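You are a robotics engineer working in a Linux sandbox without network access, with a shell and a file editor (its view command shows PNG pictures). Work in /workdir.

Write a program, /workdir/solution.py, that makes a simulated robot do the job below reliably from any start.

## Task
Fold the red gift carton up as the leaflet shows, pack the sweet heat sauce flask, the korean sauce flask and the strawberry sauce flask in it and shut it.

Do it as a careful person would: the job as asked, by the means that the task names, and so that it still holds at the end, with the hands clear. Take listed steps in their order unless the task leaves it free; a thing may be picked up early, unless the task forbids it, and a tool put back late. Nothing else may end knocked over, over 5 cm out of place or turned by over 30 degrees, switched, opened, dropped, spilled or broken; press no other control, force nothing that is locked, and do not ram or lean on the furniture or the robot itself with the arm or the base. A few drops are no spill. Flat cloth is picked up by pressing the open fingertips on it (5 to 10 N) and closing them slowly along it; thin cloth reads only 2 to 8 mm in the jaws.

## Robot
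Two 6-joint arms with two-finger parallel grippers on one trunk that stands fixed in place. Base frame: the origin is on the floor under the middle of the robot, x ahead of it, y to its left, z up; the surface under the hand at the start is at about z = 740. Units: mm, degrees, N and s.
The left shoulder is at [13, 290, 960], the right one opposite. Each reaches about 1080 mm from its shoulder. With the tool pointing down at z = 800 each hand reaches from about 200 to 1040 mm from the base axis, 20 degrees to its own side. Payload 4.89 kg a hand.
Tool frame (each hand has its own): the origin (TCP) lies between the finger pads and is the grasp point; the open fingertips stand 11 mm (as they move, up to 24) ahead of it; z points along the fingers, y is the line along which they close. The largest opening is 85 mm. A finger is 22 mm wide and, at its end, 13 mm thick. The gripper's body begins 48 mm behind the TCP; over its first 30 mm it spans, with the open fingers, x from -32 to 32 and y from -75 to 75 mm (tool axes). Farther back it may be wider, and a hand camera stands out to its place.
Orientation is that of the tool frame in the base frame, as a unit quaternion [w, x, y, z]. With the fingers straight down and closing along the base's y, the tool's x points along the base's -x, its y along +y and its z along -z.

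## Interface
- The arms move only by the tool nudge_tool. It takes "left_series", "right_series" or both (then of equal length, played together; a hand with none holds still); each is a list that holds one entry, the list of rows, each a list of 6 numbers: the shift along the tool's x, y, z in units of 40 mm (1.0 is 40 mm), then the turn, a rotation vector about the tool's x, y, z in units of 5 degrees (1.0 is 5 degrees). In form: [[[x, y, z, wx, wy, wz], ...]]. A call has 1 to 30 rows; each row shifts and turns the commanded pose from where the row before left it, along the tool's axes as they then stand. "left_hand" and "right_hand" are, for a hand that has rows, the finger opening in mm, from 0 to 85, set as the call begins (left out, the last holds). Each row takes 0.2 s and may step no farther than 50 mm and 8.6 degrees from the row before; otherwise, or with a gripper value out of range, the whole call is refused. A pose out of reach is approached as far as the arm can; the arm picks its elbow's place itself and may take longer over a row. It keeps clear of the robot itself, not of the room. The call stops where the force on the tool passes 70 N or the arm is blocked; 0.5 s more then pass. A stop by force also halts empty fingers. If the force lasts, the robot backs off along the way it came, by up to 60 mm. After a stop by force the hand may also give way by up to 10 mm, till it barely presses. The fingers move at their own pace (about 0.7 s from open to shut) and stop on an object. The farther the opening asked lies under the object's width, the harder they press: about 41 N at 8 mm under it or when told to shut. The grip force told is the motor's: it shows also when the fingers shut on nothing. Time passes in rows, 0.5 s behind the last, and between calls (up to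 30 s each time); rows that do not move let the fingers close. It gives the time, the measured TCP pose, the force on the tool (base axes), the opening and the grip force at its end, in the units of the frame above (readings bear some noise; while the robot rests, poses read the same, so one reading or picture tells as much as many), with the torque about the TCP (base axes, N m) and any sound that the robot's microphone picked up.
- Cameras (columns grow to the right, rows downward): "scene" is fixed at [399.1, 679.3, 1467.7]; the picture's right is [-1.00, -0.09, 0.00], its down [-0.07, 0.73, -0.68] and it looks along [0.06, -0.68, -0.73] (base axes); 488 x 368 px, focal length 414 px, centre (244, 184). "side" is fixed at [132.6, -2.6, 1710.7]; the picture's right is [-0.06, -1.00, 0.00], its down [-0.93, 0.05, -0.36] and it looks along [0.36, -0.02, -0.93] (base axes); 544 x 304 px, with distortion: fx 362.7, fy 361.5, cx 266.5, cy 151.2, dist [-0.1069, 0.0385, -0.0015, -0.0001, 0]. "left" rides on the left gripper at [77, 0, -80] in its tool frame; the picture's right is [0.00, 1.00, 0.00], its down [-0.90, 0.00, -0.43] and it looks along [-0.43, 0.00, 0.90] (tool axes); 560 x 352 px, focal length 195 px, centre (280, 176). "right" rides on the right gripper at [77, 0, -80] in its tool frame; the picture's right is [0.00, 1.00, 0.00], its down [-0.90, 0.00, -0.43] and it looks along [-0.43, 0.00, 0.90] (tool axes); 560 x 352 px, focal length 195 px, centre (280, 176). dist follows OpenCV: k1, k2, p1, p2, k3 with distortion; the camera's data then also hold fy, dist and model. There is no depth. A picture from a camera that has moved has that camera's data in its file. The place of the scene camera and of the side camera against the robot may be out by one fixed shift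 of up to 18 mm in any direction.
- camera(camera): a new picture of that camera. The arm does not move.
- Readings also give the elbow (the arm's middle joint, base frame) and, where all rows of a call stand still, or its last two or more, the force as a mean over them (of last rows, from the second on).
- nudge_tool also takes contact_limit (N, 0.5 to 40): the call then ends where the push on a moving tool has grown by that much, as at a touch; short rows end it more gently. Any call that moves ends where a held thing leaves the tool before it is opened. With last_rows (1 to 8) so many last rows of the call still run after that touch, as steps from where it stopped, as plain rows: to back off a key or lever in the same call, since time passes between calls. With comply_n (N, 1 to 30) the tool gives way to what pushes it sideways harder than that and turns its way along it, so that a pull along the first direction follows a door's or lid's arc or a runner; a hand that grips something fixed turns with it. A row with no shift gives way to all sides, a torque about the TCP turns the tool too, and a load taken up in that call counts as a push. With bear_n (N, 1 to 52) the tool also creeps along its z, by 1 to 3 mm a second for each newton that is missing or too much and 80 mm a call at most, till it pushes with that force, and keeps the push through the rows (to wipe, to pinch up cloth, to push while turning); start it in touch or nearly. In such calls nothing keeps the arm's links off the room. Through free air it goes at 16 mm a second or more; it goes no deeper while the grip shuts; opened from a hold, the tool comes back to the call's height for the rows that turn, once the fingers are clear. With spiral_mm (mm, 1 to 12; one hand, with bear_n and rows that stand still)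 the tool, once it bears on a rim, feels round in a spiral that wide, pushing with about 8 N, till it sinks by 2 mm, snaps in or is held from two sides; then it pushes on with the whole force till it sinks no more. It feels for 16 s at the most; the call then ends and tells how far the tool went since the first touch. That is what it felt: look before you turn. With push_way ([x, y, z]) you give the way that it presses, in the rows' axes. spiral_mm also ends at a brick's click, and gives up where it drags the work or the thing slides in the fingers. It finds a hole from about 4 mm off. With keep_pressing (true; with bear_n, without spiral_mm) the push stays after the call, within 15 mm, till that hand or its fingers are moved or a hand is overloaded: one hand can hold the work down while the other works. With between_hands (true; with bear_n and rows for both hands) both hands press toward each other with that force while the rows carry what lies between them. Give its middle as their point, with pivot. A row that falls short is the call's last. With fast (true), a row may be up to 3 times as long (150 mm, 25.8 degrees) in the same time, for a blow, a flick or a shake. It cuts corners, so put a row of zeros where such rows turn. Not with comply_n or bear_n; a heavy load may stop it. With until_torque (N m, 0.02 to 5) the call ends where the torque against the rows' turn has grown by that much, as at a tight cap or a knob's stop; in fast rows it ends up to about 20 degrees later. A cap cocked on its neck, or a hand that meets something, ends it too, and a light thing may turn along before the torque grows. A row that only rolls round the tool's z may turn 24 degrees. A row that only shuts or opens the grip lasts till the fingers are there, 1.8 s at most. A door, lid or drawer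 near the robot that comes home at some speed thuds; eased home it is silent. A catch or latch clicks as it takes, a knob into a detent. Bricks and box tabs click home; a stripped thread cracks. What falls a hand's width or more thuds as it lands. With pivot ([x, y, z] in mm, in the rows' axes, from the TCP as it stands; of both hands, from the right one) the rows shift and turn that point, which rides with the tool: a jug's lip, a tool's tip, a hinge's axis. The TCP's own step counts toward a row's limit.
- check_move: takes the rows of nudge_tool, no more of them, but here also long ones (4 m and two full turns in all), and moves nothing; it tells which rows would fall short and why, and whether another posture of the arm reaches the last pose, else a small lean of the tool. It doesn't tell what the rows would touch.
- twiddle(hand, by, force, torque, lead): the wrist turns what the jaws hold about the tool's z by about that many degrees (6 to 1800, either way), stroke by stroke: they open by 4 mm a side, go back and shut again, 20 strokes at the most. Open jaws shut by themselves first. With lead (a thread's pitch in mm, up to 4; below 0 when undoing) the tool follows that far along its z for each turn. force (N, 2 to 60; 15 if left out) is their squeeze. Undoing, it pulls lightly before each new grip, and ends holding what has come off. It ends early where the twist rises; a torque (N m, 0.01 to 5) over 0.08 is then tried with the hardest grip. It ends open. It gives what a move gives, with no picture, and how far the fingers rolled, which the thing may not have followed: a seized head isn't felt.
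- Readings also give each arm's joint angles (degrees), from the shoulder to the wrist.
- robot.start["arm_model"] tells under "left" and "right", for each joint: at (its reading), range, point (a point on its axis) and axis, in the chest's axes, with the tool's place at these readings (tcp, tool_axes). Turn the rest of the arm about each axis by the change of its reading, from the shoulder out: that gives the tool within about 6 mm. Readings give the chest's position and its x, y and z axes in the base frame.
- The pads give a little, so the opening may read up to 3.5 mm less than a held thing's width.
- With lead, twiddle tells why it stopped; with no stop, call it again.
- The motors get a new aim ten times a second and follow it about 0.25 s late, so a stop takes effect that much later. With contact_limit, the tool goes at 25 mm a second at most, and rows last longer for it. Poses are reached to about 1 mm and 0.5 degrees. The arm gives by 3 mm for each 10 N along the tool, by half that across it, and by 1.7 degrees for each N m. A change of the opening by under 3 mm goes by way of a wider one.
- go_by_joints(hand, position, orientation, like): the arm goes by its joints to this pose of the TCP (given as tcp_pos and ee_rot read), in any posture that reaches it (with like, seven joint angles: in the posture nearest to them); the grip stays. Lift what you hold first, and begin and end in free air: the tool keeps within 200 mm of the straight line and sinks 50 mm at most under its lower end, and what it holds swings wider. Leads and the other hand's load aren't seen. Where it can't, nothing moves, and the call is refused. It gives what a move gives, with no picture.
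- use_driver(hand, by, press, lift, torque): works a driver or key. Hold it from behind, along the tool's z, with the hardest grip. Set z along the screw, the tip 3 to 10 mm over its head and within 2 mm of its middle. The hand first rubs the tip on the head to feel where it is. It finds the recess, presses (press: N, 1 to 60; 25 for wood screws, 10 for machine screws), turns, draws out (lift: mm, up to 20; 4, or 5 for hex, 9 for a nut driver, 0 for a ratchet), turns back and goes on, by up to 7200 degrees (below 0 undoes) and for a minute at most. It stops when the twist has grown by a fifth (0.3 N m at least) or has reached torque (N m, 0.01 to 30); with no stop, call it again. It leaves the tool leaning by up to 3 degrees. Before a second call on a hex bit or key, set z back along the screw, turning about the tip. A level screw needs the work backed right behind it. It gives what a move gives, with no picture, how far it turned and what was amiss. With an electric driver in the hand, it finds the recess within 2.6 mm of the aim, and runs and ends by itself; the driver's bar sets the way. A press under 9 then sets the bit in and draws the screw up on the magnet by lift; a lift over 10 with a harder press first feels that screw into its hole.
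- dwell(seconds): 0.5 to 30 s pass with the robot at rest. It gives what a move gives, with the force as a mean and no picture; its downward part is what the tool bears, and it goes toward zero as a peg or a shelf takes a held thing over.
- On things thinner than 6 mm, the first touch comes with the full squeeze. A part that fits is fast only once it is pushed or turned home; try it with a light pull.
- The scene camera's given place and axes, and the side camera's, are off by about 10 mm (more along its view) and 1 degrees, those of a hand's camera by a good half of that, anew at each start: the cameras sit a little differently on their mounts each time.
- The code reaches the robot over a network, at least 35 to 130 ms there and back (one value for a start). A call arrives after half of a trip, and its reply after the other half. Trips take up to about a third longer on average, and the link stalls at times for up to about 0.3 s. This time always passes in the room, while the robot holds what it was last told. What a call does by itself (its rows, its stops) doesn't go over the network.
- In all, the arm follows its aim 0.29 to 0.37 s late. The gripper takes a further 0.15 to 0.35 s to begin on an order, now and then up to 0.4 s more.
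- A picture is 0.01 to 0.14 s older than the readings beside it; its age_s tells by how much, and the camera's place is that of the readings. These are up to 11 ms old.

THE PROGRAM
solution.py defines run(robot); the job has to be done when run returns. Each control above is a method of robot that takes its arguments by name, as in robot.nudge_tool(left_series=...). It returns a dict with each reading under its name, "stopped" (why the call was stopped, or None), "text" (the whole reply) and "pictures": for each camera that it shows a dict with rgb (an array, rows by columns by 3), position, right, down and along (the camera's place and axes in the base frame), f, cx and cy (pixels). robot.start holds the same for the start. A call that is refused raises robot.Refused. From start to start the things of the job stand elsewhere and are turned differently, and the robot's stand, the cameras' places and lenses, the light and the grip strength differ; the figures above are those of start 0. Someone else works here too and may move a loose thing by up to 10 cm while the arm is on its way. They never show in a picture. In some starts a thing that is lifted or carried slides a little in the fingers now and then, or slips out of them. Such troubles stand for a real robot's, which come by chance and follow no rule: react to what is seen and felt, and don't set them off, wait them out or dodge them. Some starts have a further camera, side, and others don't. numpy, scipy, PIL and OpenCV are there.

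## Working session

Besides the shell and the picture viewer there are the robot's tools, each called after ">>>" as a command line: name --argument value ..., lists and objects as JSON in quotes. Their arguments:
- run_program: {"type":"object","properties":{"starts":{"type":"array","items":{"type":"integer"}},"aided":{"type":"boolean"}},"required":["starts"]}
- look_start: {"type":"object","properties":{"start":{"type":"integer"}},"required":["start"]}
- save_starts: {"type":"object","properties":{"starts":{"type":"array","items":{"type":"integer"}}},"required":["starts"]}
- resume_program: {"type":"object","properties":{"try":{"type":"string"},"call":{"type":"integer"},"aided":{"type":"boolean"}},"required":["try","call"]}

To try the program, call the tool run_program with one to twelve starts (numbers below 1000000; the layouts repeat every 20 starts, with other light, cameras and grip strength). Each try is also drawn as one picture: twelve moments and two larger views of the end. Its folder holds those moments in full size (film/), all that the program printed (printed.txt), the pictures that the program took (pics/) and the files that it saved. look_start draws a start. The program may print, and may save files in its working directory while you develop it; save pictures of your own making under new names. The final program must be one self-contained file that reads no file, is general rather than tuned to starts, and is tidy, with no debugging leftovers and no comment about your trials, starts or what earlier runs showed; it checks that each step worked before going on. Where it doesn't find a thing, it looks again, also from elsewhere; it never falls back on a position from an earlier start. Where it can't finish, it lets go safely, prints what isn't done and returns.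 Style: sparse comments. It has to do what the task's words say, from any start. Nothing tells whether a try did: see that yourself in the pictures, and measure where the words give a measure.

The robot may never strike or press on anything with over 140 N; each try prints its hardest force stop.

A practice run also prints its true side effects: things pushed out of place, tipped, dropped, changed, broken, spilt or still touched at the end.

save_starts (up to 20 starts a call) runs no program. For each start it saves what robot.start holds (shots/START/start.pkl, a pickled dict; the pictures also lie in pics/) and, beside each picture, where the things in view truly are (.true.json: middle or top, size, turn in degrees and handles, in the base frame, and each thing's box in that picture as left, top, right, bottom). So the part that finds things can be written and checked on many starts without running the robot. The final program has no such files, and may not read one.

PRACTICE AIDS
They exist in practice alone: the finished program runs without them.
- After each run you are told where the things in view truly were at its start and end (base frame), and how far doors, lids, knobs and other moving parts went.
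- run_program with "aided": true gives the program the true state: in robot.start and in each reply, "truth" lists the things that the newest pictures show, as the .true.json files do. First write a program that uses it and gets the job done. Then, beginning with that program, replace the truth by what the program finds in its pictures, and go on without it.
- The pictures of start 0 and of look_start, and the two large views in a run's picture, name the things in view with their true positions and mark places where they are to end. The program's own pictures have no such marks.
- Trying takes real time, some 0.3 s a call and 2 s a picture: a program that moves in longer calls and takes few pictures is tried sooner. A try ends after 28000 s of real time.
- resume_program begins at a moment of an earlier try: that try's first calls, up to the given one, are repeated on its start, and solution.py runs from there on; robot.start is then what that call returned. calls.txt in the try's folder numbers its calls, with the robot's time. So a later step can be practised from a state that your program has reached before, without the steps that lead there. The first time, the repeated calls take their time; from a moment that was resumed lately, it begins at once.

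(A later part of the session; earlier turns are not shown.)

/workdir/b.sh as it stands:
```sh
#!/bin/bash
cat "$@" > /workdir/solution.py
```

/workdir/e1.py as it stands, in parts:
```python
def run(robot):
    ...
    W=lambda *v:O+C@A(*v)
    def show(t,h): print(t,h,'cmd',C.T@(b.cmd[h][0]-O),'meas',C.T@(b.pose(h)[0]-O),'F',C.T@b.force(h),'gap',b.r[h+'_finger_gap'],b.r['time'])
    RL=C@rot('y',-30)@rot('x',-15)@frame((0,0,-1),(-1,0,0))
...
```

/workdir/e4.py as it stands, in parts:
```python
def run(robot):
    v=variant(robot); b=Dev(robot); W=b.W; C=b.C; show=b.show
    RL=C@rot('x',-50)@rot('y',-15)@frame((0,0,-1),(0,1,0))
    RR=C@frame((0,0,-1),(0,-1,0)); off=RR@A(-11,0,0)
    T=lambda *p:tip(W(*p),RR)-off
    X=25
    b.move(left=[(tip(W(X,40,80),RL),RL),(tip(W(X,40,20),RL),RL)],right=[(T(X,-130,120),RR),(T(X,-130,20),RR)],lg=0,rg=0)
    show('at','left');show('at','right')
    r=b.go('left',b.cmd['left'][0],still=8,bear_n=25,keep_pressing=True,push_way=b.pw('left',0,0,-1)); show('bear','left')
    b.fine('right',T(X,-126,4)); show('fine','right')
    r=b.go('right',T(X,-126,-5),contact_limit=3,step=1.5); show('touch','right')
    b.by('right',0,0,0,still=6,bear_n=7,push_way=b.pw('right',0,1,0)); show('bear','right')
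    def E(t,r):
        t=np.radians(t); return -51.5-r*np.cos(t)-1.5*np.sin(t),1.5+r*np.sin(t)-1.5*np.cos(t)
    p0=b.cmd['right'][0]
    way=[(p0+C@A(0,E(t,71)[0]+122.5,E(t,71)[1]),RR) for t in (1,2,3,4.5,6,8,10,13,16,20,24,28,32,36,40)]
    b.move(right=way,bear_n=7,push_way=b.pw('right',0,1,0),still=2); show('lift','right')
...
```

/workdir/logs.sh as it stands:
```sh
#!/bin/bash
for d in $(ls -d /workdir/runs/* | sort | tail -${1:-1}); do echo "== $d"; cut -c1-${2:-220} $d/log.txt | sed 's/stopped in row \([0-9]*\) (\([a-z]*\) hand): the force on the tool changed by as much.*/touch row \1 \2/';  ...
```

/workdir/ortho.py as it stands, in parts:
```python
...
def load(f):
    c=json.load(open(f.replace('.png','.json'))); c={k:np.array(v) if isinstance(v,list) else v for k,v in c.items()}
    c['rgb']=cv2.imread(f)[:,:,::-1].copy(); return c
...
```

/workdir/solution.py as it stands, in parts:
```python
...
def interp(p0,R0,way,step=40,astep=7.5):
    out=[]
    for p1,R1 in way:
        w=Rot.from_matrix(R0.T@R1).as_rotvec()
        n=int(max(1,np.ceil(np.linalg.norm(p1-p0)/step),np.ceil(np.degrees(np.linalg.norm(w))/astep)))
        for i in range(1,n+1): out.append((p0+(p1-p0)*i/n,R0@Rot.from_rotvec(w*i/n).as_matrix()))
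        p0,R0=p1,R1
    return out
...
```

View /workdir/v/a.png

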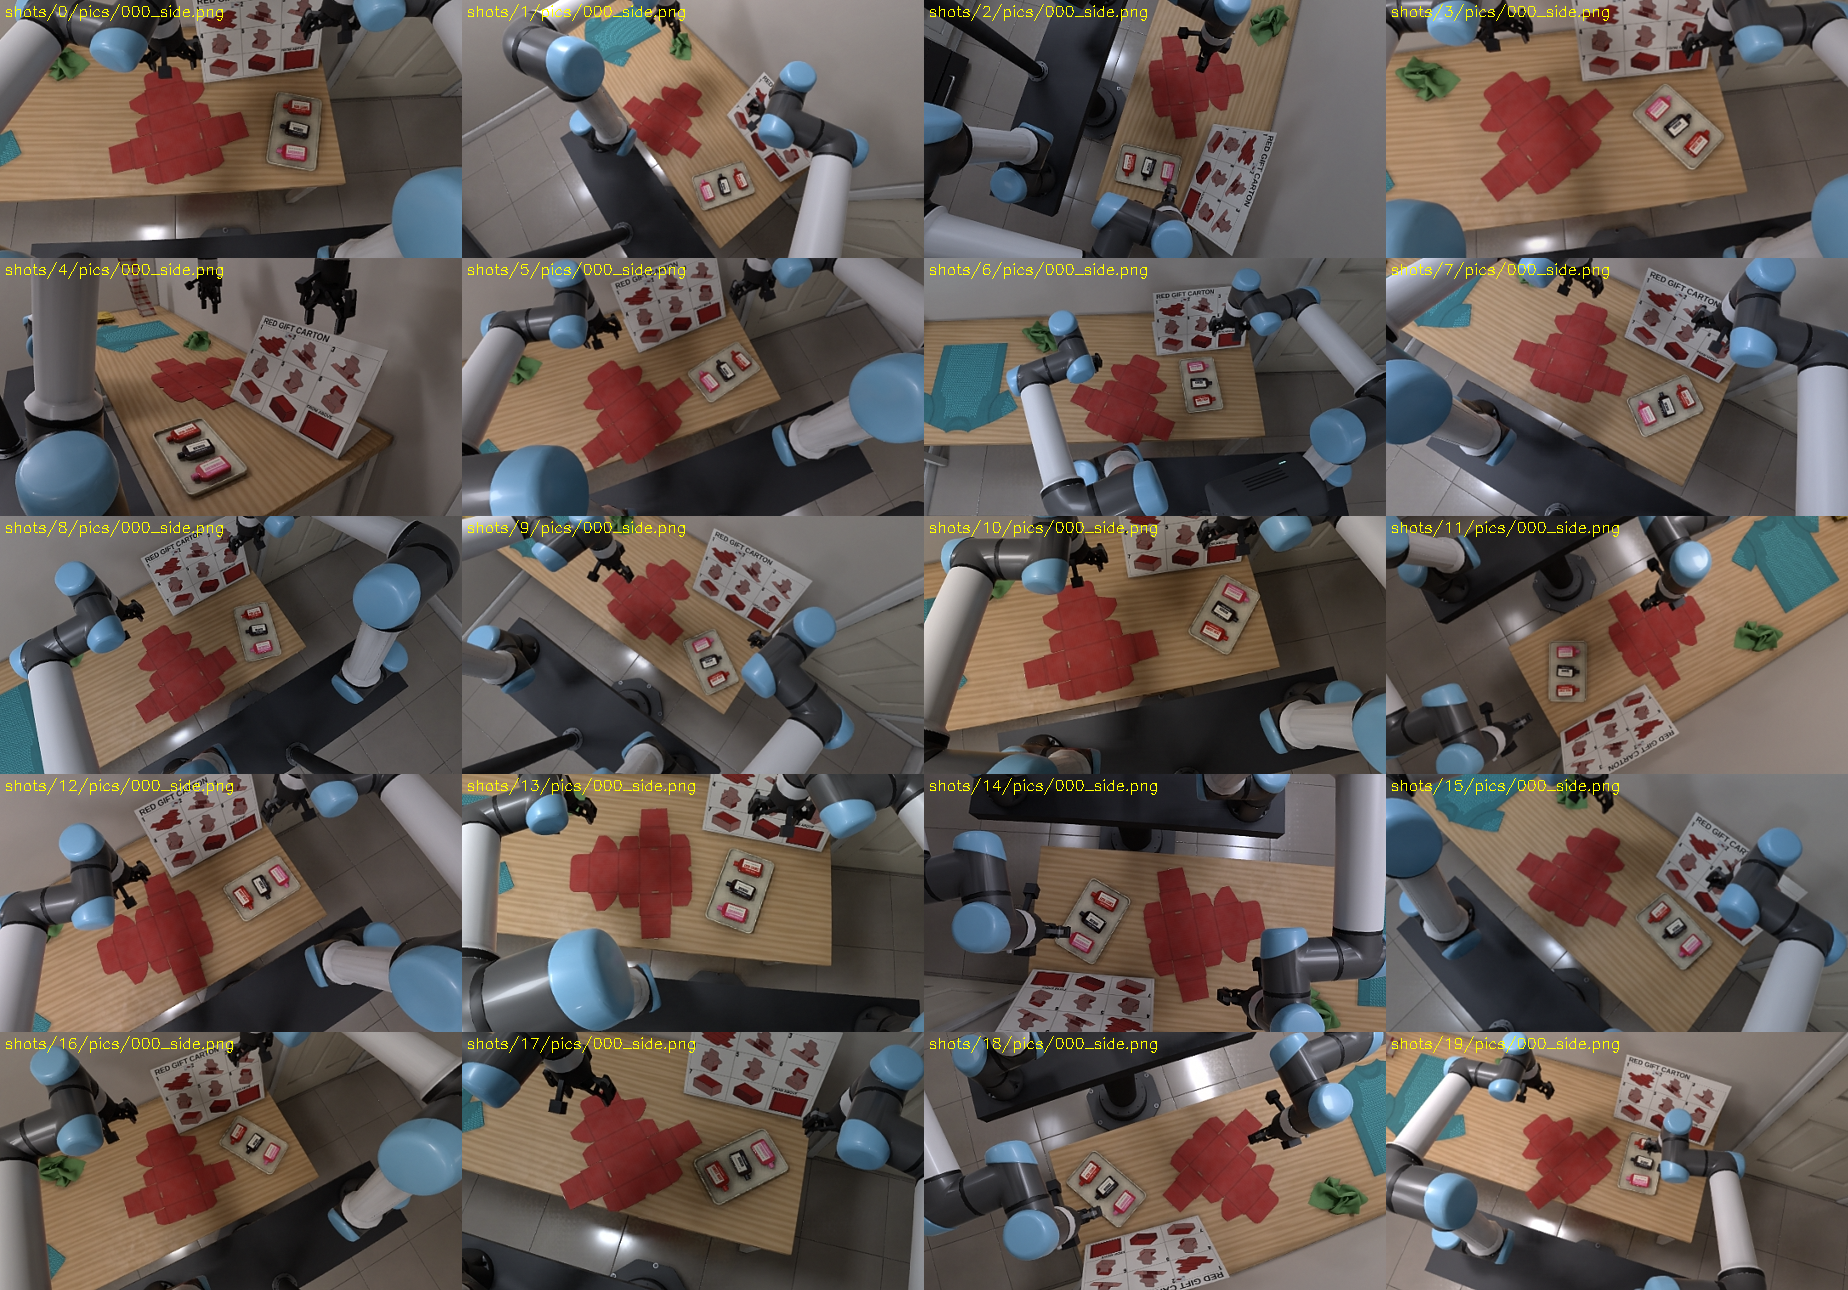

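```bash
cd /workdir; python3 - <<'E'
import pickle
d=pickle.load(open('shots/0/start.pkl','rb'))
for h in('left','right'):
    m=d['arm_model'][h]
    print(h,{k:v for k,v in m.items() if k!='joints'} if isinstance(m,dict) else m)
    for j in m.get('joints',[]): print(j)
E
cat > core.py <<'E'
import numpy as np
import cv2
from scipy.spatial.transform import Rotation as Rot

TABLE = 740.0
HAND = {-1: 'left', 1: 'right'}
L, R = -1, 1


def vec(*v):
    return np.array(v, float)


EX, EY, EZ = np.eye(3)


def unit(v):
    v = np.asarray(v, float)
    return v / np.linalg.norm(v)


def turn(axis, deg):
    return Rot.from_rotvec(unit(axis) * np.radians(deg)).as_matrix()


def cos(deg):
    return np.cos(np.radians(deg))


def sin(deg):
    return np.sin(np.radians(deg))


def tan(deg):
    return np.tan(np.radians(deg))


def tool(xdir, lean=(0, 0, 0)):
    """Tool axes, fingers down; lean is how far the body stands off the tips per unit of height."""
    z = -unit(EZ + np.asarray(lean, float))
    x = unit(xdir - z * (z @ xdir))
    return np.c_[x, np.cross(z, x), z]


def reach(gap):
    """How far the fingertips stand ahead of the TCP."""
    return np.sqrt(57.5 ** 2 - (gap / 2 - 5.7) ** 2) - 33.1


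def steps(a, b, size):
    return np.linspace(a, b, 1 + max(1, int(np.ceil(abs(b - a) / size))))[1:]


class Failed(Exception):
    pass


class Arms:
    def __init__(self, robot):
        self.robot = robot
        self.now = dict(robot.start)
        self.gap = {s: 85.0 for s in HAND}

    def read(self, s, name):
        return np.array(self.now[HAND[s] + '_' + name], float)

    def pose(self, s):
        w, x, y, z = self.read(s, 'ee_rot')
        return self.read(s, 'tcp_pos'), Rot.from_quat([x, y, z, w]).as_matrix()

    def force(self, s):
        return self.read(s, 'mean force' if HAND[s] + '_mean force' in self.now else 'force')

    def take(self, reply):
        self.now = {k: v for k, v in self.now.items() if 'mean force' not in k}
        self.now.update(reply)
        return reply

    def aim(self, s):
        """The pose that the arm is told to hold: the measured one, less what it gives under load."""
        p, M = self.pose(s)
        f = self.force(s)
        if np.linalg.norm(f) > 3:
            p = p - M @ (M.T @ f * vec(.15, .15, .3))
        return p, M

    @staticmethod
    def split(p0, M0, way, step, astep):
        out = []
        for p1, M1 in way:
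            w = Rot.from_matrix(M0.T @ M1).as_rotvec()
            n = int(max(1, np.ceil(np.linalg.norm(p1 - p0) / step), np.ceil(np.degrees(np.linalg.norm(w)) / astep)))
            out += [(p0 + (p1 - p0) * i / n, M0 @ Rot.from_rotvec(w * i / n).as_matrix()) for i in range(1, n + 1)]
            p0, M0 = p1, M1
        return out

    @staticmethod
    def rows(p0, M0, poses):
        out = []
        for p, M in poses:
            w = np.degrees(Rot.from_matrix(M0.T @ M).as_rotvec())
            out.append([float(v) for v in np.r_[M0.T @ (p - p0) / 40, w / 5]])
            p0, M0 = p, M
        return out

    def play(self, ways, gaps=None, step=45, astep=8, still=0, **options):
        """Takes each hand of ways through its TCP poses."""
        at = {s: self.aim(s) for s in ways}
        poses = {s: self.split(*at[s], ways[s] or [at[s]], step, astep) for s in ways}
        n = max(map(len, poses.values())) + still
        for s, g in (gaps or {}).items():
            self.gap[s] = g
        size = int(np.ceil(n / np.ceil(n / 30)))
        for i in range(0, n, size):
            args = dict(options)
            for s in ways:
                part = (poses[s] + poses[s][-1:] * n)[i:min(n, i + size)]
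                args[HAND[s] + '_series'] = [self.rows(*at[s], part)]
                at[s] = part[-1]
                if i == 0 and s in (gaps or {}):
                    args[HAND[s] + '_hand'] = float(gaps[s])
            reply = self.take(self.robot.nudge_tool(**args))
            if reply['stopped']:
                break
        return reply
E
cat > dev.py <<'E'

_LOG=open('log.txt','w')
np.set_printoptions(precision=1,suppress=True,linewidth=200)
def print(*a):
    _LOG.write(' '.join(('%.1f'%x if isinstance(x,float) else str(x)) for x in a)+'\n'); _LOG.flush()
def variant(robot):
    x=robot.start['pictures']['scene']['position']
    K=[(399.1,679.3),(296.6,630.8),(3.1,623.2),(2.6,-856.7),(134.9,-389.8),(-27.1,-854.3)]
    d=[np.hypot(x[0]-a,x[1]-b) for a,b in K]
    return int(np.argmin(d)) if min(d)<1 else -1
class Dev(Job):
    def __init__(s,robot):
        super().__init__(robot); s.T={}; s.note(robot.start)
        if robot.start.get('time',1)>0:
            s.take(robot.dwell(seconds=0.5))
            for h in HAND: s.gap[h]=float(s.read(h,'finger_gap'))
        s.look('start')
    def note(s,r):
        for t in r.get('truth',[]): s.T[t['name'].replace('red gift carton ','')]=t
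    def take(s,r):
        super().take(r)
        t=r.get('text','')
        if r.get('stopped') and 'changed by as much' not in r['stopped']: print('   STOP',r['stopped'][:200])
        for l in t.split('\n'):
            if any(w in l for w in('short','sound','click','heard','thud')): print('   TXT',l[:200])
        return r
    def look(s,tag='',cams=('scene',),keep=False):
        seen={}
        for c in cams:
            r=s.robot.camera(camera=c); s.note(r)
            for t in r.get('truth',[]):
                if 'now' in t: seen[t['name'].replace('red gift carton ','')]=t['now']
        c=s.T['red gift carton']
        print('ANG',tag,s.now['time'],c['centre'],c['yaw'],c['tilt'],' '.join('%s=%d'%(''.join(w[0] for w in k.split()),v) for k,v in sorted(seen.items()) if abs(v)>1.5))
        if not keep: s.O,s.C=vec(c['centre'][0],c['centre'][1],TABLE),turn(EZ,c['yaw'])
    def show(s,tag,h):
        print(tag,HAND[h][0],'tip',s.tip(h),'F',s.C.T@s.force(h),'gap',float(s.read(h,'finger_gap')),s.now['time'])
E
cat > job.py <<'E'


class Job(Arms):
    """Works in the carton's frame: origin under the middle of the floor, x to the right, y toward the lid."""
    O, C = np.zeros(3), np.eye(3)

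    def show(self, *a):
        pass

    def world(self, tip, M, gap):
        return self.O + self.C @ (tip - M[:, 2] * reach(gap)), self.C @ M

    def axes(self, s):
        return self.C.T @ self.pose(s)[1]

    def tip(self, s):
        p, M = self.pose(s)
        return self.C.T @ (p + M[:, 2] * reach(self.read(s, 'finger_gap')) - self.O)

    def go(self, s, way, gap=None, **options):
        """Takes the middle of the fingertips along way, a list of (place, tool axes)."""
        g = self.gap[s] if gap is None else gap
        if 'push_way' in options:
            options['push_way'] = [float(v) for v in self.axes(s).T @ unit(options['push_way'])]
        return self.play({s: [self.world(p, M, g) for p, M in way]}, None if gap is None else {s: gap}, **options)

    def shift(self, s, d, **options):
        return self.go(s, [(self.tip(s) + d, self.axes(s))], **options)

    def hold_down(self, s, force):
        self.go(s, [], still=7, bear_n=force, keep_pressing=True, push_way=-EZ)

    @staticmethod
    def against(point, normal, M, ys=(-8, 8)):
        """The tips' middle when their nearest corner touches the face of that normal at point."""
        corners = np.array([M @ vec(x, y, 0) for x in (-11, 11) for y in ys])
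        depth = corners @ normal
        w = np.exp((depth.min() - depth) / 1.5)
        p = point - w @ corners / w.sum()
        return p + normal * ((point - p) @ normal - depth.min())

    def lift_edge(self, s, hinge, out, length, M, push):
        """Presses the side of the shut fingers on a flat panel's edge and raises it by friction."""
        start = hinge * vec(1, 1, 0) + out * (length + 11 + 5)
        self.go(s, [(start + EZ * 4, M)])
        self.go(s, [(start - EZ * 6, M)], contact_limit=3, step=1.5)
        self.show('table', s)
        for _ in range(4):
            self.go(s, [], still=5, bear_n=push, push_way=-out)
            self.show('bear', s)
            if (self.C.T @ self.force(s)) @ out > 0.7 * push:
                break
        p0 = self.tip(s)
        edge = lambda t: p0 + length * (out * (cos(t) - 1) + EZ * sin(t))
        first = [np.degrees(h / length) for h in (1.2, 2.5, 4, 6, 8.5, 12, 16)]
        self.go(s, [(edge(t), M) for t in first + list(steps(first[-1], 20, 3))], bear_n=push, push_way=-out)
        self.show('20', s)
        self.go(s, [(edge(t) - edge(20) + self.tip(s), M) for t in steps(20, 42, 4)], bear_n=push * 0.7,
                push_way=-out * cos(25) - EZ * sin(25))
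        self.show('42', s)
E
cat > e7.py <<'E'

def walls(b,over,push):
    Mr=tool(EX,EX*tan(30)); p=vec(141,0,0)
    Ml=tool(-EY)
    b.play({R:[b.world(p+EZ*150,Mr,70),b.world(p+EZ*16,Mr,70)],L:[b.world(vec(35,303,150),Ml,0),b.world(vec(35,303,25),Ml,0)]},{R:70,L:0})
    b.go(R,[(p+EZ*11,Mr)]); b.hold_down(R,30); b.show('hold',R)
    for out,length,x,f in((EY,235.5,35,push),(-EY,71,55,8)):
        hinge=vec(x,0,1.5)+out*51.5
        if length<100:
            b.go(L,[(vec(-170,130,60),tool(-EY,-EX*.3)),(vec(-200,-100,60),Ml),(vec(x,-138,60),Ml),(vec(x,-138,20),Ml)])
        b.lift_edge(L,hinge,out,length,Ml,f)
        b.look('lifted',('left',),keep=True)
        def at(t):
            u=out*cos(t)+EZ*sin(t); n=out*sin(t)-EZ*cos(t)
            M=tool(-EY,out*tan(np.interp(t,(42,75),(0,22))))
            r=np.interp(t,(42,70),(length-3,length-16)) if t<105 else np.interp(t,(105,130),(length-16,56))
            return b.against(hinge+u*r+n*1.5,n,M),M
        b.go(L,[at(t) for t in steps(42,105,7)]); b.show('105',L)
        b.look('105',('left',),keep=True)
        b.go(L,[at(t) for t in steps(105,135,5)]); b.show('135',L)
        b.go(L,[at(t) for t in steps(135,over,5)],still=3); b.show('over',L)
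        b.look('over',('left','scene'),keep=True)
        def back(t):
            u=out*cos(t)+EZ*sin(t); n=out*sin(t)-EZ*cos(t)
            M=tool(-EY,out*tan(np.interp(t,(70,120),(45,22))))
            return b.against(hinge+u*56+n*1.5,n,M),M
        b.go(L,[back(t) for t in list(steps(over,110,10))+list(steps(110,70,6))])
        b.look('free',('left','scene'))
    b.go(L,[(vec(0,-150,150),Ml)])
    b.look('end',('left','scene','side'))
def drag(b):
    M=tool(-EX)
    b.go(L,[(vec(0,0,100),M),(vec(0,0,10),M)],gap=85)
    b.go(L,[],still=6,bear_n=12); b.show('on',L)
    p0=b.tip(L); D=b.C.T@vec(-30,70,0)
    b.go(L,[(p0+D,M)],bear_n=12,step=15,still=2); b.show('moved',L); b.look('moved',('left',),keep=True)
    b.go(L,[(p0+D,turn(EZ,-90)@M)],bear_n=12,astep=6,still=2); b.show('turned',L); b.look('turned',('left',),keep=True)
    b.shift(L,EZ*100); b.look('end',('left',))
def run(robot):
    v=variant(robot); b=Dev(robot)
    if v<0: return drag(b)
    walls(b,*[(172,5),(160,4),(166,7)][v])
E
./b.sh core.py job.py dev.py e7.py; python3 -c "import ast;ast.parse(open('solution.py').read())"
```

```text
left {'at': [20.12, 11.65, 0.0, 87.36, 99.01, 89.99, 20.12], 'range': [[-170.0, 170.0], [-95.0, 112.0], [0.0, 0.0], [2.0, 164.0], [-66.0, 273.0], [-170.0, 170.0], [-175.0, 175.0]], 'point': [[60.0, 420.0, 0.0], [12.5, 290.4, 0.0], [12.5, 290.4, 0.0], [138.2, 383.9, 416.2], [501.7, 250.7, 354.9], [458.0, 131.5, 354.9], [551.9, 97.1, 254.8]], 'axis': [[0.0, 0.0, -1.0], [0.344, 0.939, 0.0], [0.0, 0.0, 0.0], [0.344, 0.939, 0.0], [-0.344, -0.939, 0.0], [0.939, -0.344, -0.0001], [0.0002, 0.0002, 1.0]], 'slides': [False, False, False, False, False, False, False], 'tcp': [551.9, 97.0, 112.8], 'tool_axes': [[-1.0, -0.0001, 0.0002], [-0.0001, 1.0, -0.0002], [-0.0002, -0.0002, -1.0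]]}
right {'at': [-0.35, 10.64, 0.0, 89.74, 100.37, 90.0, -0.36], 'range': [[-170.0, 170.0], [-95.0, 112.0], [0.0, 0.0], [2.0, 164.0], [-66.0, 273.0], [-170.0, 170.0], [-175.0, 175.0]], 'point': [[60.0, -420.0, 0.0], [60.9, -282.0, 0.0], [60.9, -282.0, 0.0], [138.5, -413.5, 417.7], [524.1, -415.9, 347.1], [524.9, -288.9, 347.1], [624.9, -289.5, 247.1]], 'axis': [[0.0, 0.0, 1.0], [0.0062, 1.0, 0.0], [0.0, 0.0, 0.0], [0.0062, 1.0, 0.0], [-0.0062, -1.0, 0.0], [-1.0, 0.0062, 0.0], [0.0, 0.0, -1.0]], 'slides': [False, False, False, False, False, False, False], 'tcp': [624.9, -289.5, 105.1], 'tool_axes': [[-1.0, -0.0001, 0.0], [-0.0001, 1.0, 0.0], [0.0, 0.0, -1.0]]}
```

>>> run_program --starts '[0,20,40,13]' --aided true

```text
start 0: the program ran to its end; ended at 62 s after 41 calls; force stops 0; side effects: gift box right side is still touched; picture: runs/011_start0/film.png
truly, at the start (base frame, mm): red gift carton middle [472.0, 132.0, 741.0], turned -77.0 degrees; sweet heat sauce flask middle [569.0, -274.0, 752.0], turned 79.0 degrees; red gift carton inside top [476.0, 133.0, 743.0], turned -77.0 degrees; korean sauce flask middle [490.0, -254.0, 752.0], turned 72.0 degrees; strawberry sauce flask middle [410.0, -234.0, 752.0], turned 78.0 degrees; gift carton leaflet middle [803.0, -158.0, 873.0], turned -85.0 degrees; red gift carton right back ear middle [578.0, 52.0, 741.0], turned to 0.0 degrees (shut 90.0, open 0.0); red gift carton back wall middle [557.0, 152.0, 741.0], turned to -0.0 degrees (shut 90.0, open 0.0); red gift carton right outer wall middle [499.0, 16.0, 741.0], turned to 0.0 degrees (shut 90.0, open 0.0); red gift carton right lid wing middle [661.0, 76.0, 741.0], turned to 0.0 degrees (shut 90.0, open 0.0); red gift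 carton lid middle [640.0, 171.0, 741.0], turned to -0.0 degrees (shut 90.0, open 0.0); cream flask tray middle [489.0, -257.0, 747.0], turned 76.0 degrees; red gift carton right wall top middle [507.0, -21.0, 741.0], turned to -0.0 degrees (shut 90.0, open 0.0); red gift carton left back ear middle [532.0, 252.0, 741.0], turned to 0.0 degrees (shut 90.0, open 0.0); red gift carton right inner wall middle [516.0, -58.0, 741.0], turned to -0.0 degrees (shut 90.0, open 0.0); red gift carton right front ear middle [412.0, 13.0, 741.0], turned to -0.0 degrees (shut 90.0, open 0.0)
truly, at the end (base frame, mm): red gift carton middle [474.0, 133.0, 742.0], turned -77.0 degrees; sweet heat sauce flask middle [569.0, -274.0, 752.0], turned 79.0 degrees; red gift carton inside top [477.0, 133.0, 743.0], turned -77.0 degrees; korean sauce flask middle [490.0, -254.0, 752.0], turned 72.0 degrees; strawberry sauce flask middle [410.0, -234.0, 752.0], turned 78.0 degrees; red gift carton right wall top middle [509.0, -21.0, 741.0], turned to 1.7 degrees (shut 90.0, open 0.0); red gift carton right outer wall middle [500.0, 17.0, 741.0], turned to -0.2 degrees (shut 90.0, open 0.0); red gift carton right inner wall middle [517.0, -58.0, 742.0], turned to -0.0 degrees (shut 90.0, open 0.0); red gift carton right front ear middle [413.0, 13.0, 742.0], turned to 0.1 degrees (shut 90.0, open 0.0); red gift carton right back ear middle [580.0, 51.0, 742.0], turned to -0.0 degrees (shut 90.0, open 0.0); red gift carton front wall middle [389.0, 113.0, 742.0], turned to 0.0 degrees (shut 90.0, open 0.0); red gift carton back wall middle [559.0, 152.0, 742.0], turned to 0.0 degrees (shut 90.0, open 0.0); red gift carton right lid wing middle [663.0, 75.0, 742.0], turned to 0.0 degrees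 (shut 90.0, open 0.0); red gift carton left front ear middle [367.0, 214.0, 742.0], turned to -0.0 degrees (shut 90.0, open 0.0); red gift carton lid middle [642.0, 171.0, 742.0], turned to -0.1 degrees (shut 90.0, open 0.0); cream flask tray middle [489.0, -257.0, 747.0], turned 76.0 degrees
truly, parts that move: red gift carton right back ear turns from 90 (shut) to 0 (open) degrees: 0 at the start, 0 to 0 on the way, -0 at the end; red gift carton back wall turns from 90 (shut) to 0 (open) degrees: -0 at the start, -0.1 to -0 on the way, 0 at the end; red gift carton right outer wall turns from 90 (shut) to 0 (open) degrees: 0 at the start, -0.2 to 0 on the way, -0.2 at the end; red gift carton right lid wing turns from 90 (shut) to 0 (open) degrees: 0 at the start, 0 to 0 on the way, 0 at the end; red gift carton lid turns from 90 (shut) to 0 (open) degrees: -0 at the start, -0.1 to -0 on the way, -0.1 at the end; red gift carton right wall top turns from 90 (shut) to 0 (open) degrees: -0 at the start, -0 to 1.7 on the way, 1.7 at the end; red gift carton left back ear turns from 90 (shut) to 0 (open) degrees: 0 at the start, 0 to 0 on the way, -0 at the end; red gift carton right inner wall turns from 90 (shut) to 0 (open) degrees: -0 at the start, -0 to -0 on the way, -0 at the end

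start 20: the program ran to its end; ended at 60 s after 41 calls; force stops 0; side effects: gift box right side is still touched; picture: runs/011_start20/film.png
truly, at the start (base frame, mm): red gift carton middle [472.0, 133.0, 741.0], turned -77.0 degrees; sweet heat sauce flask middle [569.0, -274.0, 752.0], turned 79.0 degrees; red gift carton inside top [475.0, 133.0, 743.0], turned -77.0 degrees; korean sauce flask middle [490.0, -254.0, 752.0], turned 72.0 degrees; strawberry sauce flask middle [410.0, -233.0, 752.0], turned 78.0 degrees; gift carton leaflet middle [803.0, -158.0, 873.0], turned -85.0 degrees; red gift carton lid middle [640.0, 172.0, 741.0], turned to -0.0 degrees (shut 90.0, open 0.0); red gift carton right lid wing middle [661.0, 76.0, 741.0], turned to 0.0 degrees (shut 90.0, open 0.0); red gift carton back wall middle [556.0, 152.0, 741.0], turned to -0.0 degrees (shut 90.0, open 0.0); red gift carton tuck flap middle [719.0, 190.0, 741.0], turned to -0.0 degrees (shut 90.0, open 0.0); red gift carton right back ear middle [578.0, 52.0, 741.0], turned to 0.0 degrees (shut 90.0, open 0.0); red gift carton left lid wing middle [617.0, 267.0, 741.0], turned to 0.0 degrees (shut 90.0, open 0.0); red gift carton left back ear middle [532.0, 252.0, 741.0], turned to 0.0 degrees (shut 90.0, open 0.0); cream flask tray middle [489.0, -256.0, 747.0], turned 76.0 degrees; red gift carton right outer wall middle [499.0, 17.0, 741.0], turned to 0.0 degrees (shut 90.0, open 0.0); red gift carton right wall top middle [507.0, -21.0, 741.0], turned to -0.0 degrees (shut 90.0, open 0.0)
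truly, at the end (base frame, mm): red gift carton middle [474.0, 133.0, 742.0], turned -78.0 degrees; sweet heat sauce flask middle [569.0, -274.0, 752.0], turned 79.0 degrees; red gift carton inside top [478.0, 134.0, 743.0], turned -78.0 degrees; korean sauce flask middle [490.0, -254.0, 752.0], turned 72.0 degrees; strawberry sauce flask middle [410.0, -233.0, 752.0], turned 78.0 degrees; red gift carton right wall top middle [508.0, -21.0, 741.0], turned to 1.5 degrees (shut 90.0, open 0.0); red gift carton right outer wall middle [500.0, 16.0, 741.0], turned to -0.1 degrees (shut 90.0, open 0.0); red gift carton right inner wall middle [516.0, -58.0, 742.0], turned to -0.0 degrees (shut 90.0, open 0.0); red gift carton right back ear middle [580.0, 51.0, 742.0], turned to 0.0 degrees (shut 90.0, open 0.0); red gift carton right front ear middle [413.0, 14.0, 742.0], turned to 0.0 degrees (shut 90.0, open 0.0); red gift carton front wall middle [390.0, 114.0, 742.0], turned to 0.1 degrees (shut 90.0, open 0.0); red gift carton back wall middle [559.0, 151.0, 742.0], turned to -0.0 degrees (shut 90.0, open 0.0); red gift carton right lid wing middle [663.0, 74.0, 742.0], turned to 0.1 degrees (shut 90.0, open 0.0); red gift carton left front ear middle [369.0, 215.0, 742.0], turned to -0.0 degrees (shut 90.0, open 0.0); red gift carton lid middle [643.0, 170.0, 741.0], turned to 0.0 degrees (shut 90.0, open 0.0); cream flask tray middle [489.0, -256.0, 747.0], turned 76.0 degrees
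truly, parts that move: red gift carton lid turns from 90 (shut) to 0 (open) degrees: -0 at the start, -0 to -0 on the way, 0 at the end; red gift carton right lid wing turns from 90 (shut) to 0 (open) degrees: 0 at the start, 0 to 0.1 on the way, 0.1 at the end; red gift carton back wall turns from 90 (shut) to 0 (open) degrees: -0 at the start, -0 to -0 on the way, -0 at the end; red gift carton tuck flap turns from 90 (shut) to 0 (open) degrees: -0 at the start, -0 to 0.9 on the way, 0.9 at the end; red gift carton right back ear turns from 90 (shut) to 0 (open) degrees: 0 at the start, 0 to 0 on the way, 0 at the end; red gift carton left lid wing turns from 90 (shut) to 0 (open) degrees: 0 at the start, 0 to 0 on the way, -0 at the end; red gift carton left back ear turns from 90 (shut) to 0 (open) degrees: 0 at the start, 0 to 0 on the way, -0 at the end; red gift carton right outer wall turns from 90 (shut) to 0 (open) degrees: 0 at the start, -0.1 to 0 on the way, -0.1 at the end

start 40: the program ran to its end; ended at 60 s after 41 calls; force stops 0; side effects: gift box right side is still touched; picture: runs/011_start40/film.png
truly, at the start (base frame, mm): red gift carton middle [472.0, 132.0, 741.0], turned -77.0 degrees; sweet heat sauce flask middle [569.0, -274.0, 752.0], turned 79.0 degrees; red gift carton inside top [476.0, 133.0, 743.0], turned -77.0 degrees; korean sauce flask middle [490.0, -254.0, 752.0], turned 72.0 degrees; strawberry sauce flask middle [410.0, -234.0, 752.0], turned 78.0 degrees; cream flask tray middle [489.0, -257.0, 747.0], turned 76.0 degrees; red gift carton back wall middle [557.0, 152.0, 741.0], turned to -0.0 degrees (shut 90.0, open 0.0); red gift carton left back ear middle [532.0, 252.0, 741.0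], turned to 0.0 degrees (shut 90.0, open 0.0); red gift carton lid middle [640.0, 171.0, 741.0], turned to -0.0 degrees (shut 90.0, open 0.0); red gift carton right back ear middle [578.0, 52.0, 741.0], turned to 0.0 degrees (shut 90.0, open 0.0); red gift carton left outer wall middle [445.0, 248.0, 741.0], turned to 0.0 degrees (shut 90.0, open 0.0); red gift carton left lid wing middle [617.0, 267.0, 741.0], turned to 0.0 degrees (shut 90.0, open 0.0); red gift carton right outer wall middle [499.0, 16.0, 741.0], turned to 0.0 degrees (shut 90.0, open 0.0); red gift carton right lid wing middle [661.0, 76.0, 741.0], turned to 0.0 degrees (shut 90.0, open 0.0); red gift carton front wall middle [387.0, 113.0, 741.0], turned to -0.0 degrees (shut 90.0, open 0.0); red gift carton left wall top middle [436.0, 286.0, 741.0], turned to -0.0 degrees (shut 90.0, open 0.0)
truly, at the end (base frame, mm): red gift carton middle [473.0, 132.0, 742.0], turned -77.0 degrees; sweet heat sauce flask middle [569.0, -274.0, 752.0], turned 79.0 degrees; red gift carton inside top [477.0, 133.0, 743.0], turned -77.0 degrees; korean sauce flask middle [490.0, -254.0, 752.0], turned 72.0 degrees; strawberry sauce flask middle [410.0, -234.0, 752.0], turned 78.0 degrees; red gift carton right wall top middle [508.0, -22.0, 741.0], turned to 1.8 degrees (shut 90.0, open 0.0); red gift carton right outer wall middle [500.0, 16.0, 741.0], turned to -0.2 degrees (shut 90.0, open 0.0); red gift carton right inner wall middle [517.0, -58.0, 742.0], turned to -0.0 degrees (shut 90.0, open 0.0); red gift carton right back ear middle [579.0, 51.0, 742.0], turned to -0.0 degrees (shut 90.0, open 0.0); red gift carton right front ear middle [413.0, 13.0, 742.0], turned to 0.2 degrees (shut 90.0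, open 0.0); red gift carton back wall middle [558.0, 152.0, 742.0], turned to 0.1 degrees (shut 90.0, open 0.0); red gift carton front wall middle [389.0, 113.0, 742.0], turned to 0.1 degrees (shut 90.0, open 0.0); red gift carton right lid wing middle [662.0, 75.0, 742.0], turned to 0.1 degrees (shut 90.0, open 0.0); red gift carton left front ear middle [367.0, 213.0, 742.0], turned to -0.0 degrees (shut 90.0, open 0.0); red gift carton lid middle [641.0, 171.0, 742.0], turned to -0.3 degrees (shut 90.0, open 0.0); cream flask tray middle [489.0, -257.0, 747.0], turned 76.0 degrees
truly, parts that move: red gift carton back wall turns from 90 (shut) to 0 (open) degrees: -0 at the start, -0.1 to 0.2 on the way, 0.1 at the end; red gift carton left back ear turns from 90 (shut) to 0 (open) degrees: 0 at the start, 0 to 0 on the way, -0 at the end; red gift carton lid turns from 90 (shut) to 0 (open) degrees: -0 at the start, -0.5 to -0 on the way, -0.3 at the end; red gift carton right back ear turns from 90 (shut) to 0 (open) degrees: 0 at the start, 0 to 0 on the way, -0 at the end; red gift carton left outer wall turns from 90 (shut) to 0 (open) degrees: 0 at the start, 0 to 0 on the way, 0 at the end; red gift carton left lid wing turns from 90 (shut) to 0 (open) degrees: 0 at the start, 0 to 0.1 on the way, 0.1 at the end; red gift carton right outer wall turns from 90 (shut) to 0 (open) degrees: 0 at the start, -0.2 to 0 on the way, -0.2 at the end; red gift carton right lid wing turns from 90 (shut) to 0 (open) degrees: 0 at the start, 0 to 0.1 on the way, 0.1 at the end

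start 13: the program ran to its end; ended at 12 s after 9 calls; force stops 0; side effects: none; picture: runs/011_start13/film.png
truly, at the start (base frame, mm): red gift carton middle [514.0, 301.0, 741.0], turned 8.0 degrees; sweet heat sauce flask middle [552.0, -7.0, 752.0], turned 78.0 degrees; red gift carton inside top [514.0, 305.0, 743.0], turned 8.0 degrees; korean sauce flask middle [473.0, 14.0, 752.0], turned 71.0 degrees; strawberry sauce flask middle [393.0, 36.0, 752.0], turned 77.0 degrees; red gift carton right lid wing middle [588.0, 484.0, 741.0], turned to 0.0 degrees (shut 90.0, open 0.0); red gift carton lid middle [491.0, 472.0, 741.0], turned to -0.0 degrees (shut 90.0, open 0.0); red gift carton tuck flap middle [480.0, 553.0, 741.0], turned to -0.0 degrees (shut 90.0, open 0.0); red gift carton right back ear middle [604.0, 399.0, 741.0], turned to 0.0 degrees (shut 90.0, open 0.0); red gift carton back wall middle [502.0, 387.0, 741.0], turned to -0.0 degrees (shut 90.0, open 0.0); red gift carton left lid wing middle [394.0, 458.0, 741.0], turned to 0.0 degrees (shut 90.0, open 0.0); gift carton leaflet middle [752.0, -62.0, 873.0], turned -95.0 degrees; red gift carton left back ear middle [401.0, 372.0, 741.0], turned to 0.0 degrees (shut 90.0, open 0.0); red gift carton right outer wall middle [632.0, 317.0, 741.0], turned to 0.0 degrees (shut 90.0, open 0.0); red gift carton right wall top middle [671.0, 322.0, 741.0], turned to -0.0 degrees (shut 90.0, open 0.0); cream flask tray middle [472.0, 12.0, 747.0], turned 75.0 degrees
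truly, at the end (base frame, mm): red gift carton middle [498.0, 337.0, 741.0], turned 5.0 degrees; sweet heat sauce flask middle [552.0, -7.0, 752.0], turned 78.0 degrees; red gift carton inside top [497.0, 341.0, 743.0], turned 5.0 degrees; korean sauce flask middle [473.0, 14.0, 752.0], turned 71.0 degrees; strawberry sauce flask middle [393.0, 36.0, 752.0], turned 77.0 degrees; red gift carton back wall middle [490.0, 424.0, 741.0], turned to 0.0 degrees (shut 90.0, open 0.0); red gift carton left back ear middle [388.0, 413.0, 742.0], turned to 0.2 degrees (shut 90.0, open 0.0); red gift carton left outer wall middle [379.0, 326.0, 742.0], turned to 0.0 degrees (shut 90.0, open 0.0); red gift carton front wall middle [505.0, 250.0, 742.0], turned to 0.1 degrees (shut 90.0, open 0.0); red gift carton right back ear middle [592.0, 431.0, 742.0], turned to 0.2 degrees (shut 90.0, open 0.0); red gift carton right outer wall middle [616.0, 347.0, 742.0], turned to 0.0 degrees (shut 90.0, open 0.0); red gift carton lid middle [482.0, 508.0, 742.0], turned to 0.0 degrees (shut 90.0, open 0.0); red gift carton left wall top middle [340.0, 323.0, 742.0], turned to -0.0 degrees (shut 90.0, open 0.0); red gift carton left front ear middle [403.0, 242.0, 742.0], turned to 0.0 degrees (shut 90.0, open 0.0); red gift carton left lid wing middle [385.0, 499.0, 742.0], turned to 0.1 degrees (shut 90.0, open 0.0); red gift carton right front ear middle [608.0, 261.0, 742.0], turned to 0.0 degrees (shut 90.0, open 0.0)
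truly, parts that move: red gift carton right lid wing turns from 90 (shut) to 0 (open) degrees: 0 at the start, 0 to 0 on the way, 0 at the end; red gift carton lid turns from 90 (shut) to 0 (open) degrees: -0 at the start, -0 to -0 on the way, 0 at the end; red gift carton tuck flap turns from 90 (shut) to 0 (open) degrees: -0 at the start, -0 to -0 on the way, -0 at the end; red gift carton right back ear turns from 90 (shut) to 0 (open) degrees: 0 at the start, 0 to 0.2 on the way, 0.2 at the end; red gift carton back wall turns from 90 (shut) to 0 (open) degrees: -0 at the start, -0 to -0 on the way, 0 at the end; red gift carton left lid wing turns from 90 (shut) to 0 (open) degrees: 0 at the start, 0 to 0.1 on the way, 0.1 at the end; red gift carton left back ear turns from 90 (shut) to 0 (open) degrees: 0 at the start, 0 to 0.2 on the way, 0.2 at the end; red gift carton right outer wall turns from 90 (shut) to 0 (open) degrees: 0 at the start, 0 to 0 on the way, 0 at the end
```

```bash
cd /workdir; ./logs.sh 4 150 | grep -v TXT | head -90; grep TXT runs/011_start*/log.txt | head
```

```text
== /workdir/runs/011_start0
ANG start 0.0 [472.0, 132.0, 741.0] -77.0 0 
hold r tip [141.   -0.9   7.3] F [-0.3 -3.  22.9] gap 72.6 7.6
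table l tip [ 35.3 300.5  -0.2] F [-0.3  1.4  0.8] gap 0.2 10.7
bear l tip [ 34.2 297.3  -0. ] F [0.1 2.9 0.3] gap 0.2 12.7
bear l tip [ 34.  297.3  -0. ] F [-0.8  5.1  0.2] gap 0.2 14.7
20 l tip [ 34.3 282.6  80. ] F [-0.1 -0.1  0. ] gap 0.2 18.1
42 l tip [ 34.8 229.9 154.2] F [-0.6 -0.5 -0.6] gap 0.2 20.1
ANG lifted 20.1 [471.0, 132.0, 742.0] -77.0 0 rwt=1
105 l tip [ 34.6   5.5 209.8] F [ 0.7 -0.8  0.7] gap 0.2 22.8
ANG 105 22.8 [471.0, 132.0, 742.0] -77.0 0 rwt=1
135 l tip [37.  22.5 40.1] F [-0.2  0.3  0.1] gap 0.2 24.9
over l tip [ 35.7 -11.8  12.6] F [ 0.2  0.1 -0.2] gap 0.2 27.8
ANG over 27.8 [471.0, 132.0, 742.0] -77.0 0 rwt=1
ANG free 31.7 [471.0, 132.0, 742.0] -77.0 0 rwt=1
table l tip [  54.4 -136.5   -0.1] F [ 0.3 -0.6 -0.2] gap 0.2 39.1
bear l tip [  54.3 -131.7   -0.1] F [ 0.1 -4.3  0.6] gap 0.2 41.1
bear l tip [  54.1 -131.2   -0.1] F [-1.2 -7.6  1.3] gap 0.2 43.0
20 l tip [  54.5 -125.4   24.5] F [0.2 0.4 0.8] gap 0.2 45.8
42 l tip [  54.1 -103.8   44.6] F [-0.4 -0.2  0.4] gap 0.2 47.8
ANG lifted 47.8 [474.0, 133.0, 742.0] -77.0 0 rwt=1
105 l tip [ 54.9 -49.9  49.8] F [ 0.1  0.6 -0.8] gap 0.2 50.5
ANG 105 50.5 [474.0, 133.0, 742.0] -77.0 0 rwt=1
135 l tip [ 55.9 -21.9  39.3] F [-0.8  0.1 -0.4] gap 0.2 52.6
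over l tip [54.9 13.1 14.9] F [ 0.1 -0.1 -0.3] gap 0.2 55.6
ANG over 55.6 [474.0, 133.0, 742.0] -77.0 0 rwt=1
ANG free 59.4 [474.0, 133.0, 742.0] -77.0 0 rwt=1
ANG end 61.8 [474.0, 133.0, 742.0] -77.0 0 rwt=1
== /workdir/runs/011_start13
ANG start 0.0 [514.0, 301.0, 741.0] 8.0 0 
on l tip [-0.1  0.2  2.7] F [-2.8  0.6 10.1] gap 85.7 4.6
moved l tip [-19.9  72.5   2.6] F [ 0.6 -3.2 10. ] gap 86.3 6.9
ANG moved 6.9 [499.0, 336.0, 741.0] 6.0 0 
turned l tip [-19.4  74.4   1.2] F [ 1.6  0.6 11. ] gap 87.6 11.3
ANG turned 11.3 [498.0, 337.0, 741.0] 5.0 0 
   STOP stopped in row 3 (left hand): the held thing left the tool; the commanded pose is now the measured one
ANG end 12.4 [498.0, 337.0, 741.0] 5.0 0 
== /workdir/runs/011_start20
ANG start 0.0 [472.0, 133.0, 741.0] -77.0 0 
hold r tip [140.4  -0.    7.5] F [-1.  -2.6 23.4] gap 73.2 7.6
table l tip [ 35.6 302.4  -0. ] F [ 1.1 -0.2 -0.5] gap 0.0 10.4
bear l tip [ 35.6 297.7  -0.3] F [0.1 1.4 1. ] gap 0.0 12.3
bear l tip [ 35.6 297.7  -0.3] F [0.3 4.1 0.7] gap 0.0 14.3
20 l tip [ 35.4 283.4  80.6] F [ 0.3 -0.3  0.2] gap 0.0 17.6
42 l tip [ 35.4 231.2 154.5] F [-0.2  0.3 -0.6] gap 0.0 19.6
ANG lifted 19.6 [472.0, 133.0, 742.0] -77.0 0 
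105 l tip [ 33.7   5.  209.9] F [ 0.4 -0.1 -0.4] gap 0.0 22.2
ANG 105 22.2 [472.0, 133.0, 742.0] -77.0 0 
135 l tip [36.4 23.6 38.4] F [-0.6  0.1  0.1] gap 0.0 24.3
over l tip [34.7 -2.8 23. ] F [-0.  -0.   0.1] gap 0.0 26.7
ANG over 26.7 [472.0, 133.0, 742.0] -77.0 0 
ANG free 30.0 [472.0, 133.0, 742.0] -77.0 0 
table l tip [  53.6 -139.3   -0.2] F [-0.4  0.8 -0.4] gap 0.0 37.4
bear l tip [  53.4 -132.     0.1] F [-0.7 -4.3  0.7] gap 0.0 39.4
bear l tip [  53.3 -131.7    0.1] F [-1.3 -7.6  1.4] gap 0.0 41.3
20 l tip [  53.6 -126.5   24.3] F [-0.7 -0.4  0.9] gap 0.0 44.1
42 l tip [  53.  -105.4   44.4] F [-0.3 -0.3 -0.1] gap 0.0 46.1
ANG lifted 46.1 [474.0, 133.0, 742.0] -78.0 0 
105 l tip [ 55.6 -48.5  51. ] F [-0.2  0.6  0.4] gap 0.0 48.7
ANG 105 48.7 [474.0, 133.0, 742.0] -78.0 0 
135 l tip [ 55.2 -22.8  37.7] F [ 0.4 -0.1  0.3] gap 0.0 50.7
over l tip [55.   2.2 23.9] F [-0.2  0.3  0.1] gap 0.0 53.1
ANG over 53.1 [474.0, 133.0, 742.0] -78.0 0 
ANG free 57.4 [474.0, 133.0, 742.0] -78.0 0 
ANG end 59.5 [474.0, 133.0, 742.0] -78.0 0 
== /workdir/runs/011_start40
ANG start 0.0 [472.0, 132.0, 741.0] -77.0 0 
hold r tip [141.5   0.4   7.4] F [-1.1 -3.2 23.7] gap 72.3 7.5
table l tip [ 35.5 302.4  -0.2] F [-0.3  0.9  2.1] gap 0.1 10.0
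bear l tip [ 34.9 297.7  -0.2] F [0.4 2.8 1. ] gap 0.1 12.0
bear l tip [ 34.8 297.6  -0.3] F [-1.3  6.1  0.2] gap 0.1 13.9
20 l tip [ 35.4 285.2  80.4] F [-0.2 -1.1  0.1] gap 0.1 17.2
42 l tip [ 35.1 230.  152.9] F [ 0.4 -0.4 -0.1] gap 0.1 19.2
ANG lifted 19.2 [471.0, 132.0, 742.0] -77.0 0 rwt=1
105 l tip [ 35.4   6.  209.9] F [-0.1  0.9 -0.2] gap 0.1 21.8
ANG 105 21.8 [471.0, 132.0, 742.0] -77.0 0 rwt=1
135 l tip [34.9 21.5 38.8] F [ 0.5  0.6 -0.1] gap 0.1 23.8
over l tip [ 34.9 -10.   18.4] F [-0.1  0.1 -0.2] gap 0.1 26.5
ANG over 26.5 [471.0, 132.0, 742.0] -77.0 0 rwt=1
ANG free 29.9 [471.0, 132.0, 742.0] -77.0 0 rwt=1
table l tip [  55.7 -139.4   -0.2] F [-0.  -0.6 -0.2] gap 0.1 37.3
bear l tip [  54.8 -132.    -0.2] F [-0.5 -3.4  1. ] gap 0.1 39.2
bear l tip [  54.6 -131.6   -0.2] F [-2.  -7.3  1.4] gap 0.1 41.2
20 l tip [  55.2 -124.8   24.3] F [-0.9 -0.1 -0.3] gap 0.1 43.9
42 l tip [  55.2 -104.2   44.5] F [ 0.  -0.3 -0.7] gap 0.1 45.9
ANG lifted 45.9 [473.0, 132.0, 742.0] -77.0 0 rwt=1
105 l tip [ 54.5 -49.4  51.1] F [-0.7 -0.4  0.1] gap 0.1 48.4
ANG 105 48.4 [473.0, 132.0, 742.0] -77.0 0 rwt=1
135 l tip [ 54.5 -22.5  38. ] F [ 0.1  0.3 -0.3] gap 0.1 50.4
over l tip [55.2  8.9 19.3] F [-0.   0.1  0.1] gap 0.1 53.2
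```

```bash
cd /workdir
python3 - <<'E'
import re
s=open('core.py').read()
a=s.index('    def aim(self'); b=s.index('    @staticmethod\n    def split')
s=s[:a]+s[b:]
a=s.index('    def play(self')
s=s[:a]+'''    def play(self, ways, gaps=None, step=45, astep=8, wait=0, still=0, **options):
        """Takes each hand of ways through its TCP poses, with rows at rest before (wait) and after (still)."""
        at = {s: self.pose(s) for s in ways}
        poses = {s: [at[s]] * wait + self.split(*at[s], ways[s] or [at[s]], step, astep) for s in ways}
        n = max(map(len, poses.values())) + still
        self.gap.update(gaps or {})
        size = int(np.ceil(n / np.ceil(n / 30)))
        for i in range(0, n, size):
            args = dict(options)
            for s in ways:
                part = (poses[s] + poses[s][-1:] * n)[i:min(n, i + size)]
                args[HAND[s] + '_series'] = [self.rows(*(at[s] if 'bear_n' in options else self.pose(s)), part)]
                at[s] = part[-1]
                if i == 0 and s in (gaps or {}):
                    args[HAND[s] + '_hand'] = float(gaps[s])
            reply = self.take(self.robot.nudge_tool(**args))
            if reply['stopped']:
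                break
        return reply
'''
s=s.replace("step=45, astep=8,","step=42, astep=7.5,")
open('core.py','w').write(s)
s=open('job.py').read()
a=s.index("        for _ in range(4):")
s=s[:a]+'''        for _ in range(4):
            self.go(s, [], still=4, bear_n=push, push_way=-out)
            self.show('bear', s)
            if (self.C.T @ self.force(s)) @ out > 2:
                break
        p0 = self.tip(s)
        edge = lambda t: p0 + length * (out * (cos(t) - 1) + EZ * sin(t))
        first = [np.degrees(h / length) for h in (1.2, 2.5, 4, 6, 8.5, 12, 16)]
        self.go(s, [(edge(t), M) for t in first + list(steps(first[-1], 20, 3))], wait=6, bear_n=push, push_way=-out)
        self.show('20', s)
        self.go(s, [(edge(t) - edge(20) + self.tip(s), M) for t in steps(20, 42, 4)], bear_n=push * 0.7,
                push_way=-out * cos(25) - EZ * sin(25))
        self.show('42', s)
'''
open('job.py','w').write(s)
s=open('e7.py').read()
a=s.index('def drag'); b=s.index('def run')
s=s[:a]+'''def drag(b):
    P={s:vec(s*(127+11+4),-s*(52.5+8+4),0) for s in HAND}
    M={R:tool(EX),L:tool(-EX)}
    b.play({s:[b.world(P[s]+EZ*100,M[s],0),b.world(P[s]+EZ*15,M[s],0)] for s in HAND},{L:0,R:0})
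    b.play({s:[b.world(P[s]+EZ*4,M[s],0)] for s in HAND})
    b.play({s:[] for s in HAND},still=5,bear_n=3); b.show('on',L); b.show('on',R)
    O0,C0=b.O,b.C; y0=np.degrees(np.arctan2(C0[1,0],C0[0,0])); O1=vec(460,330,TABLE)
    for f0,f1 in((0,.5),(.5,1)):
        W={s:[] for s in HAND}
        for f in steps(f0,f1,.05):
            b.O=O0+(O1-O0)*f; b.C=turn(EZ,y0+(-90-y0)*f)
            for s in HAND: W[s].append(b.world(P[s],M[s],0))
        b.play(W,bear_n=3,still=2); b.show('moved',L); b.show('moved',R)
    b.play({s:[b.world(P[s]+EZ*100,M[s],0)] for s in HAND}); b.look('end',('left',))
'''+s[b:]
open('e7.py','w').write(s)
E
./b.sh core.py job.py dev.py e7.py
```

```text
(no output)
```

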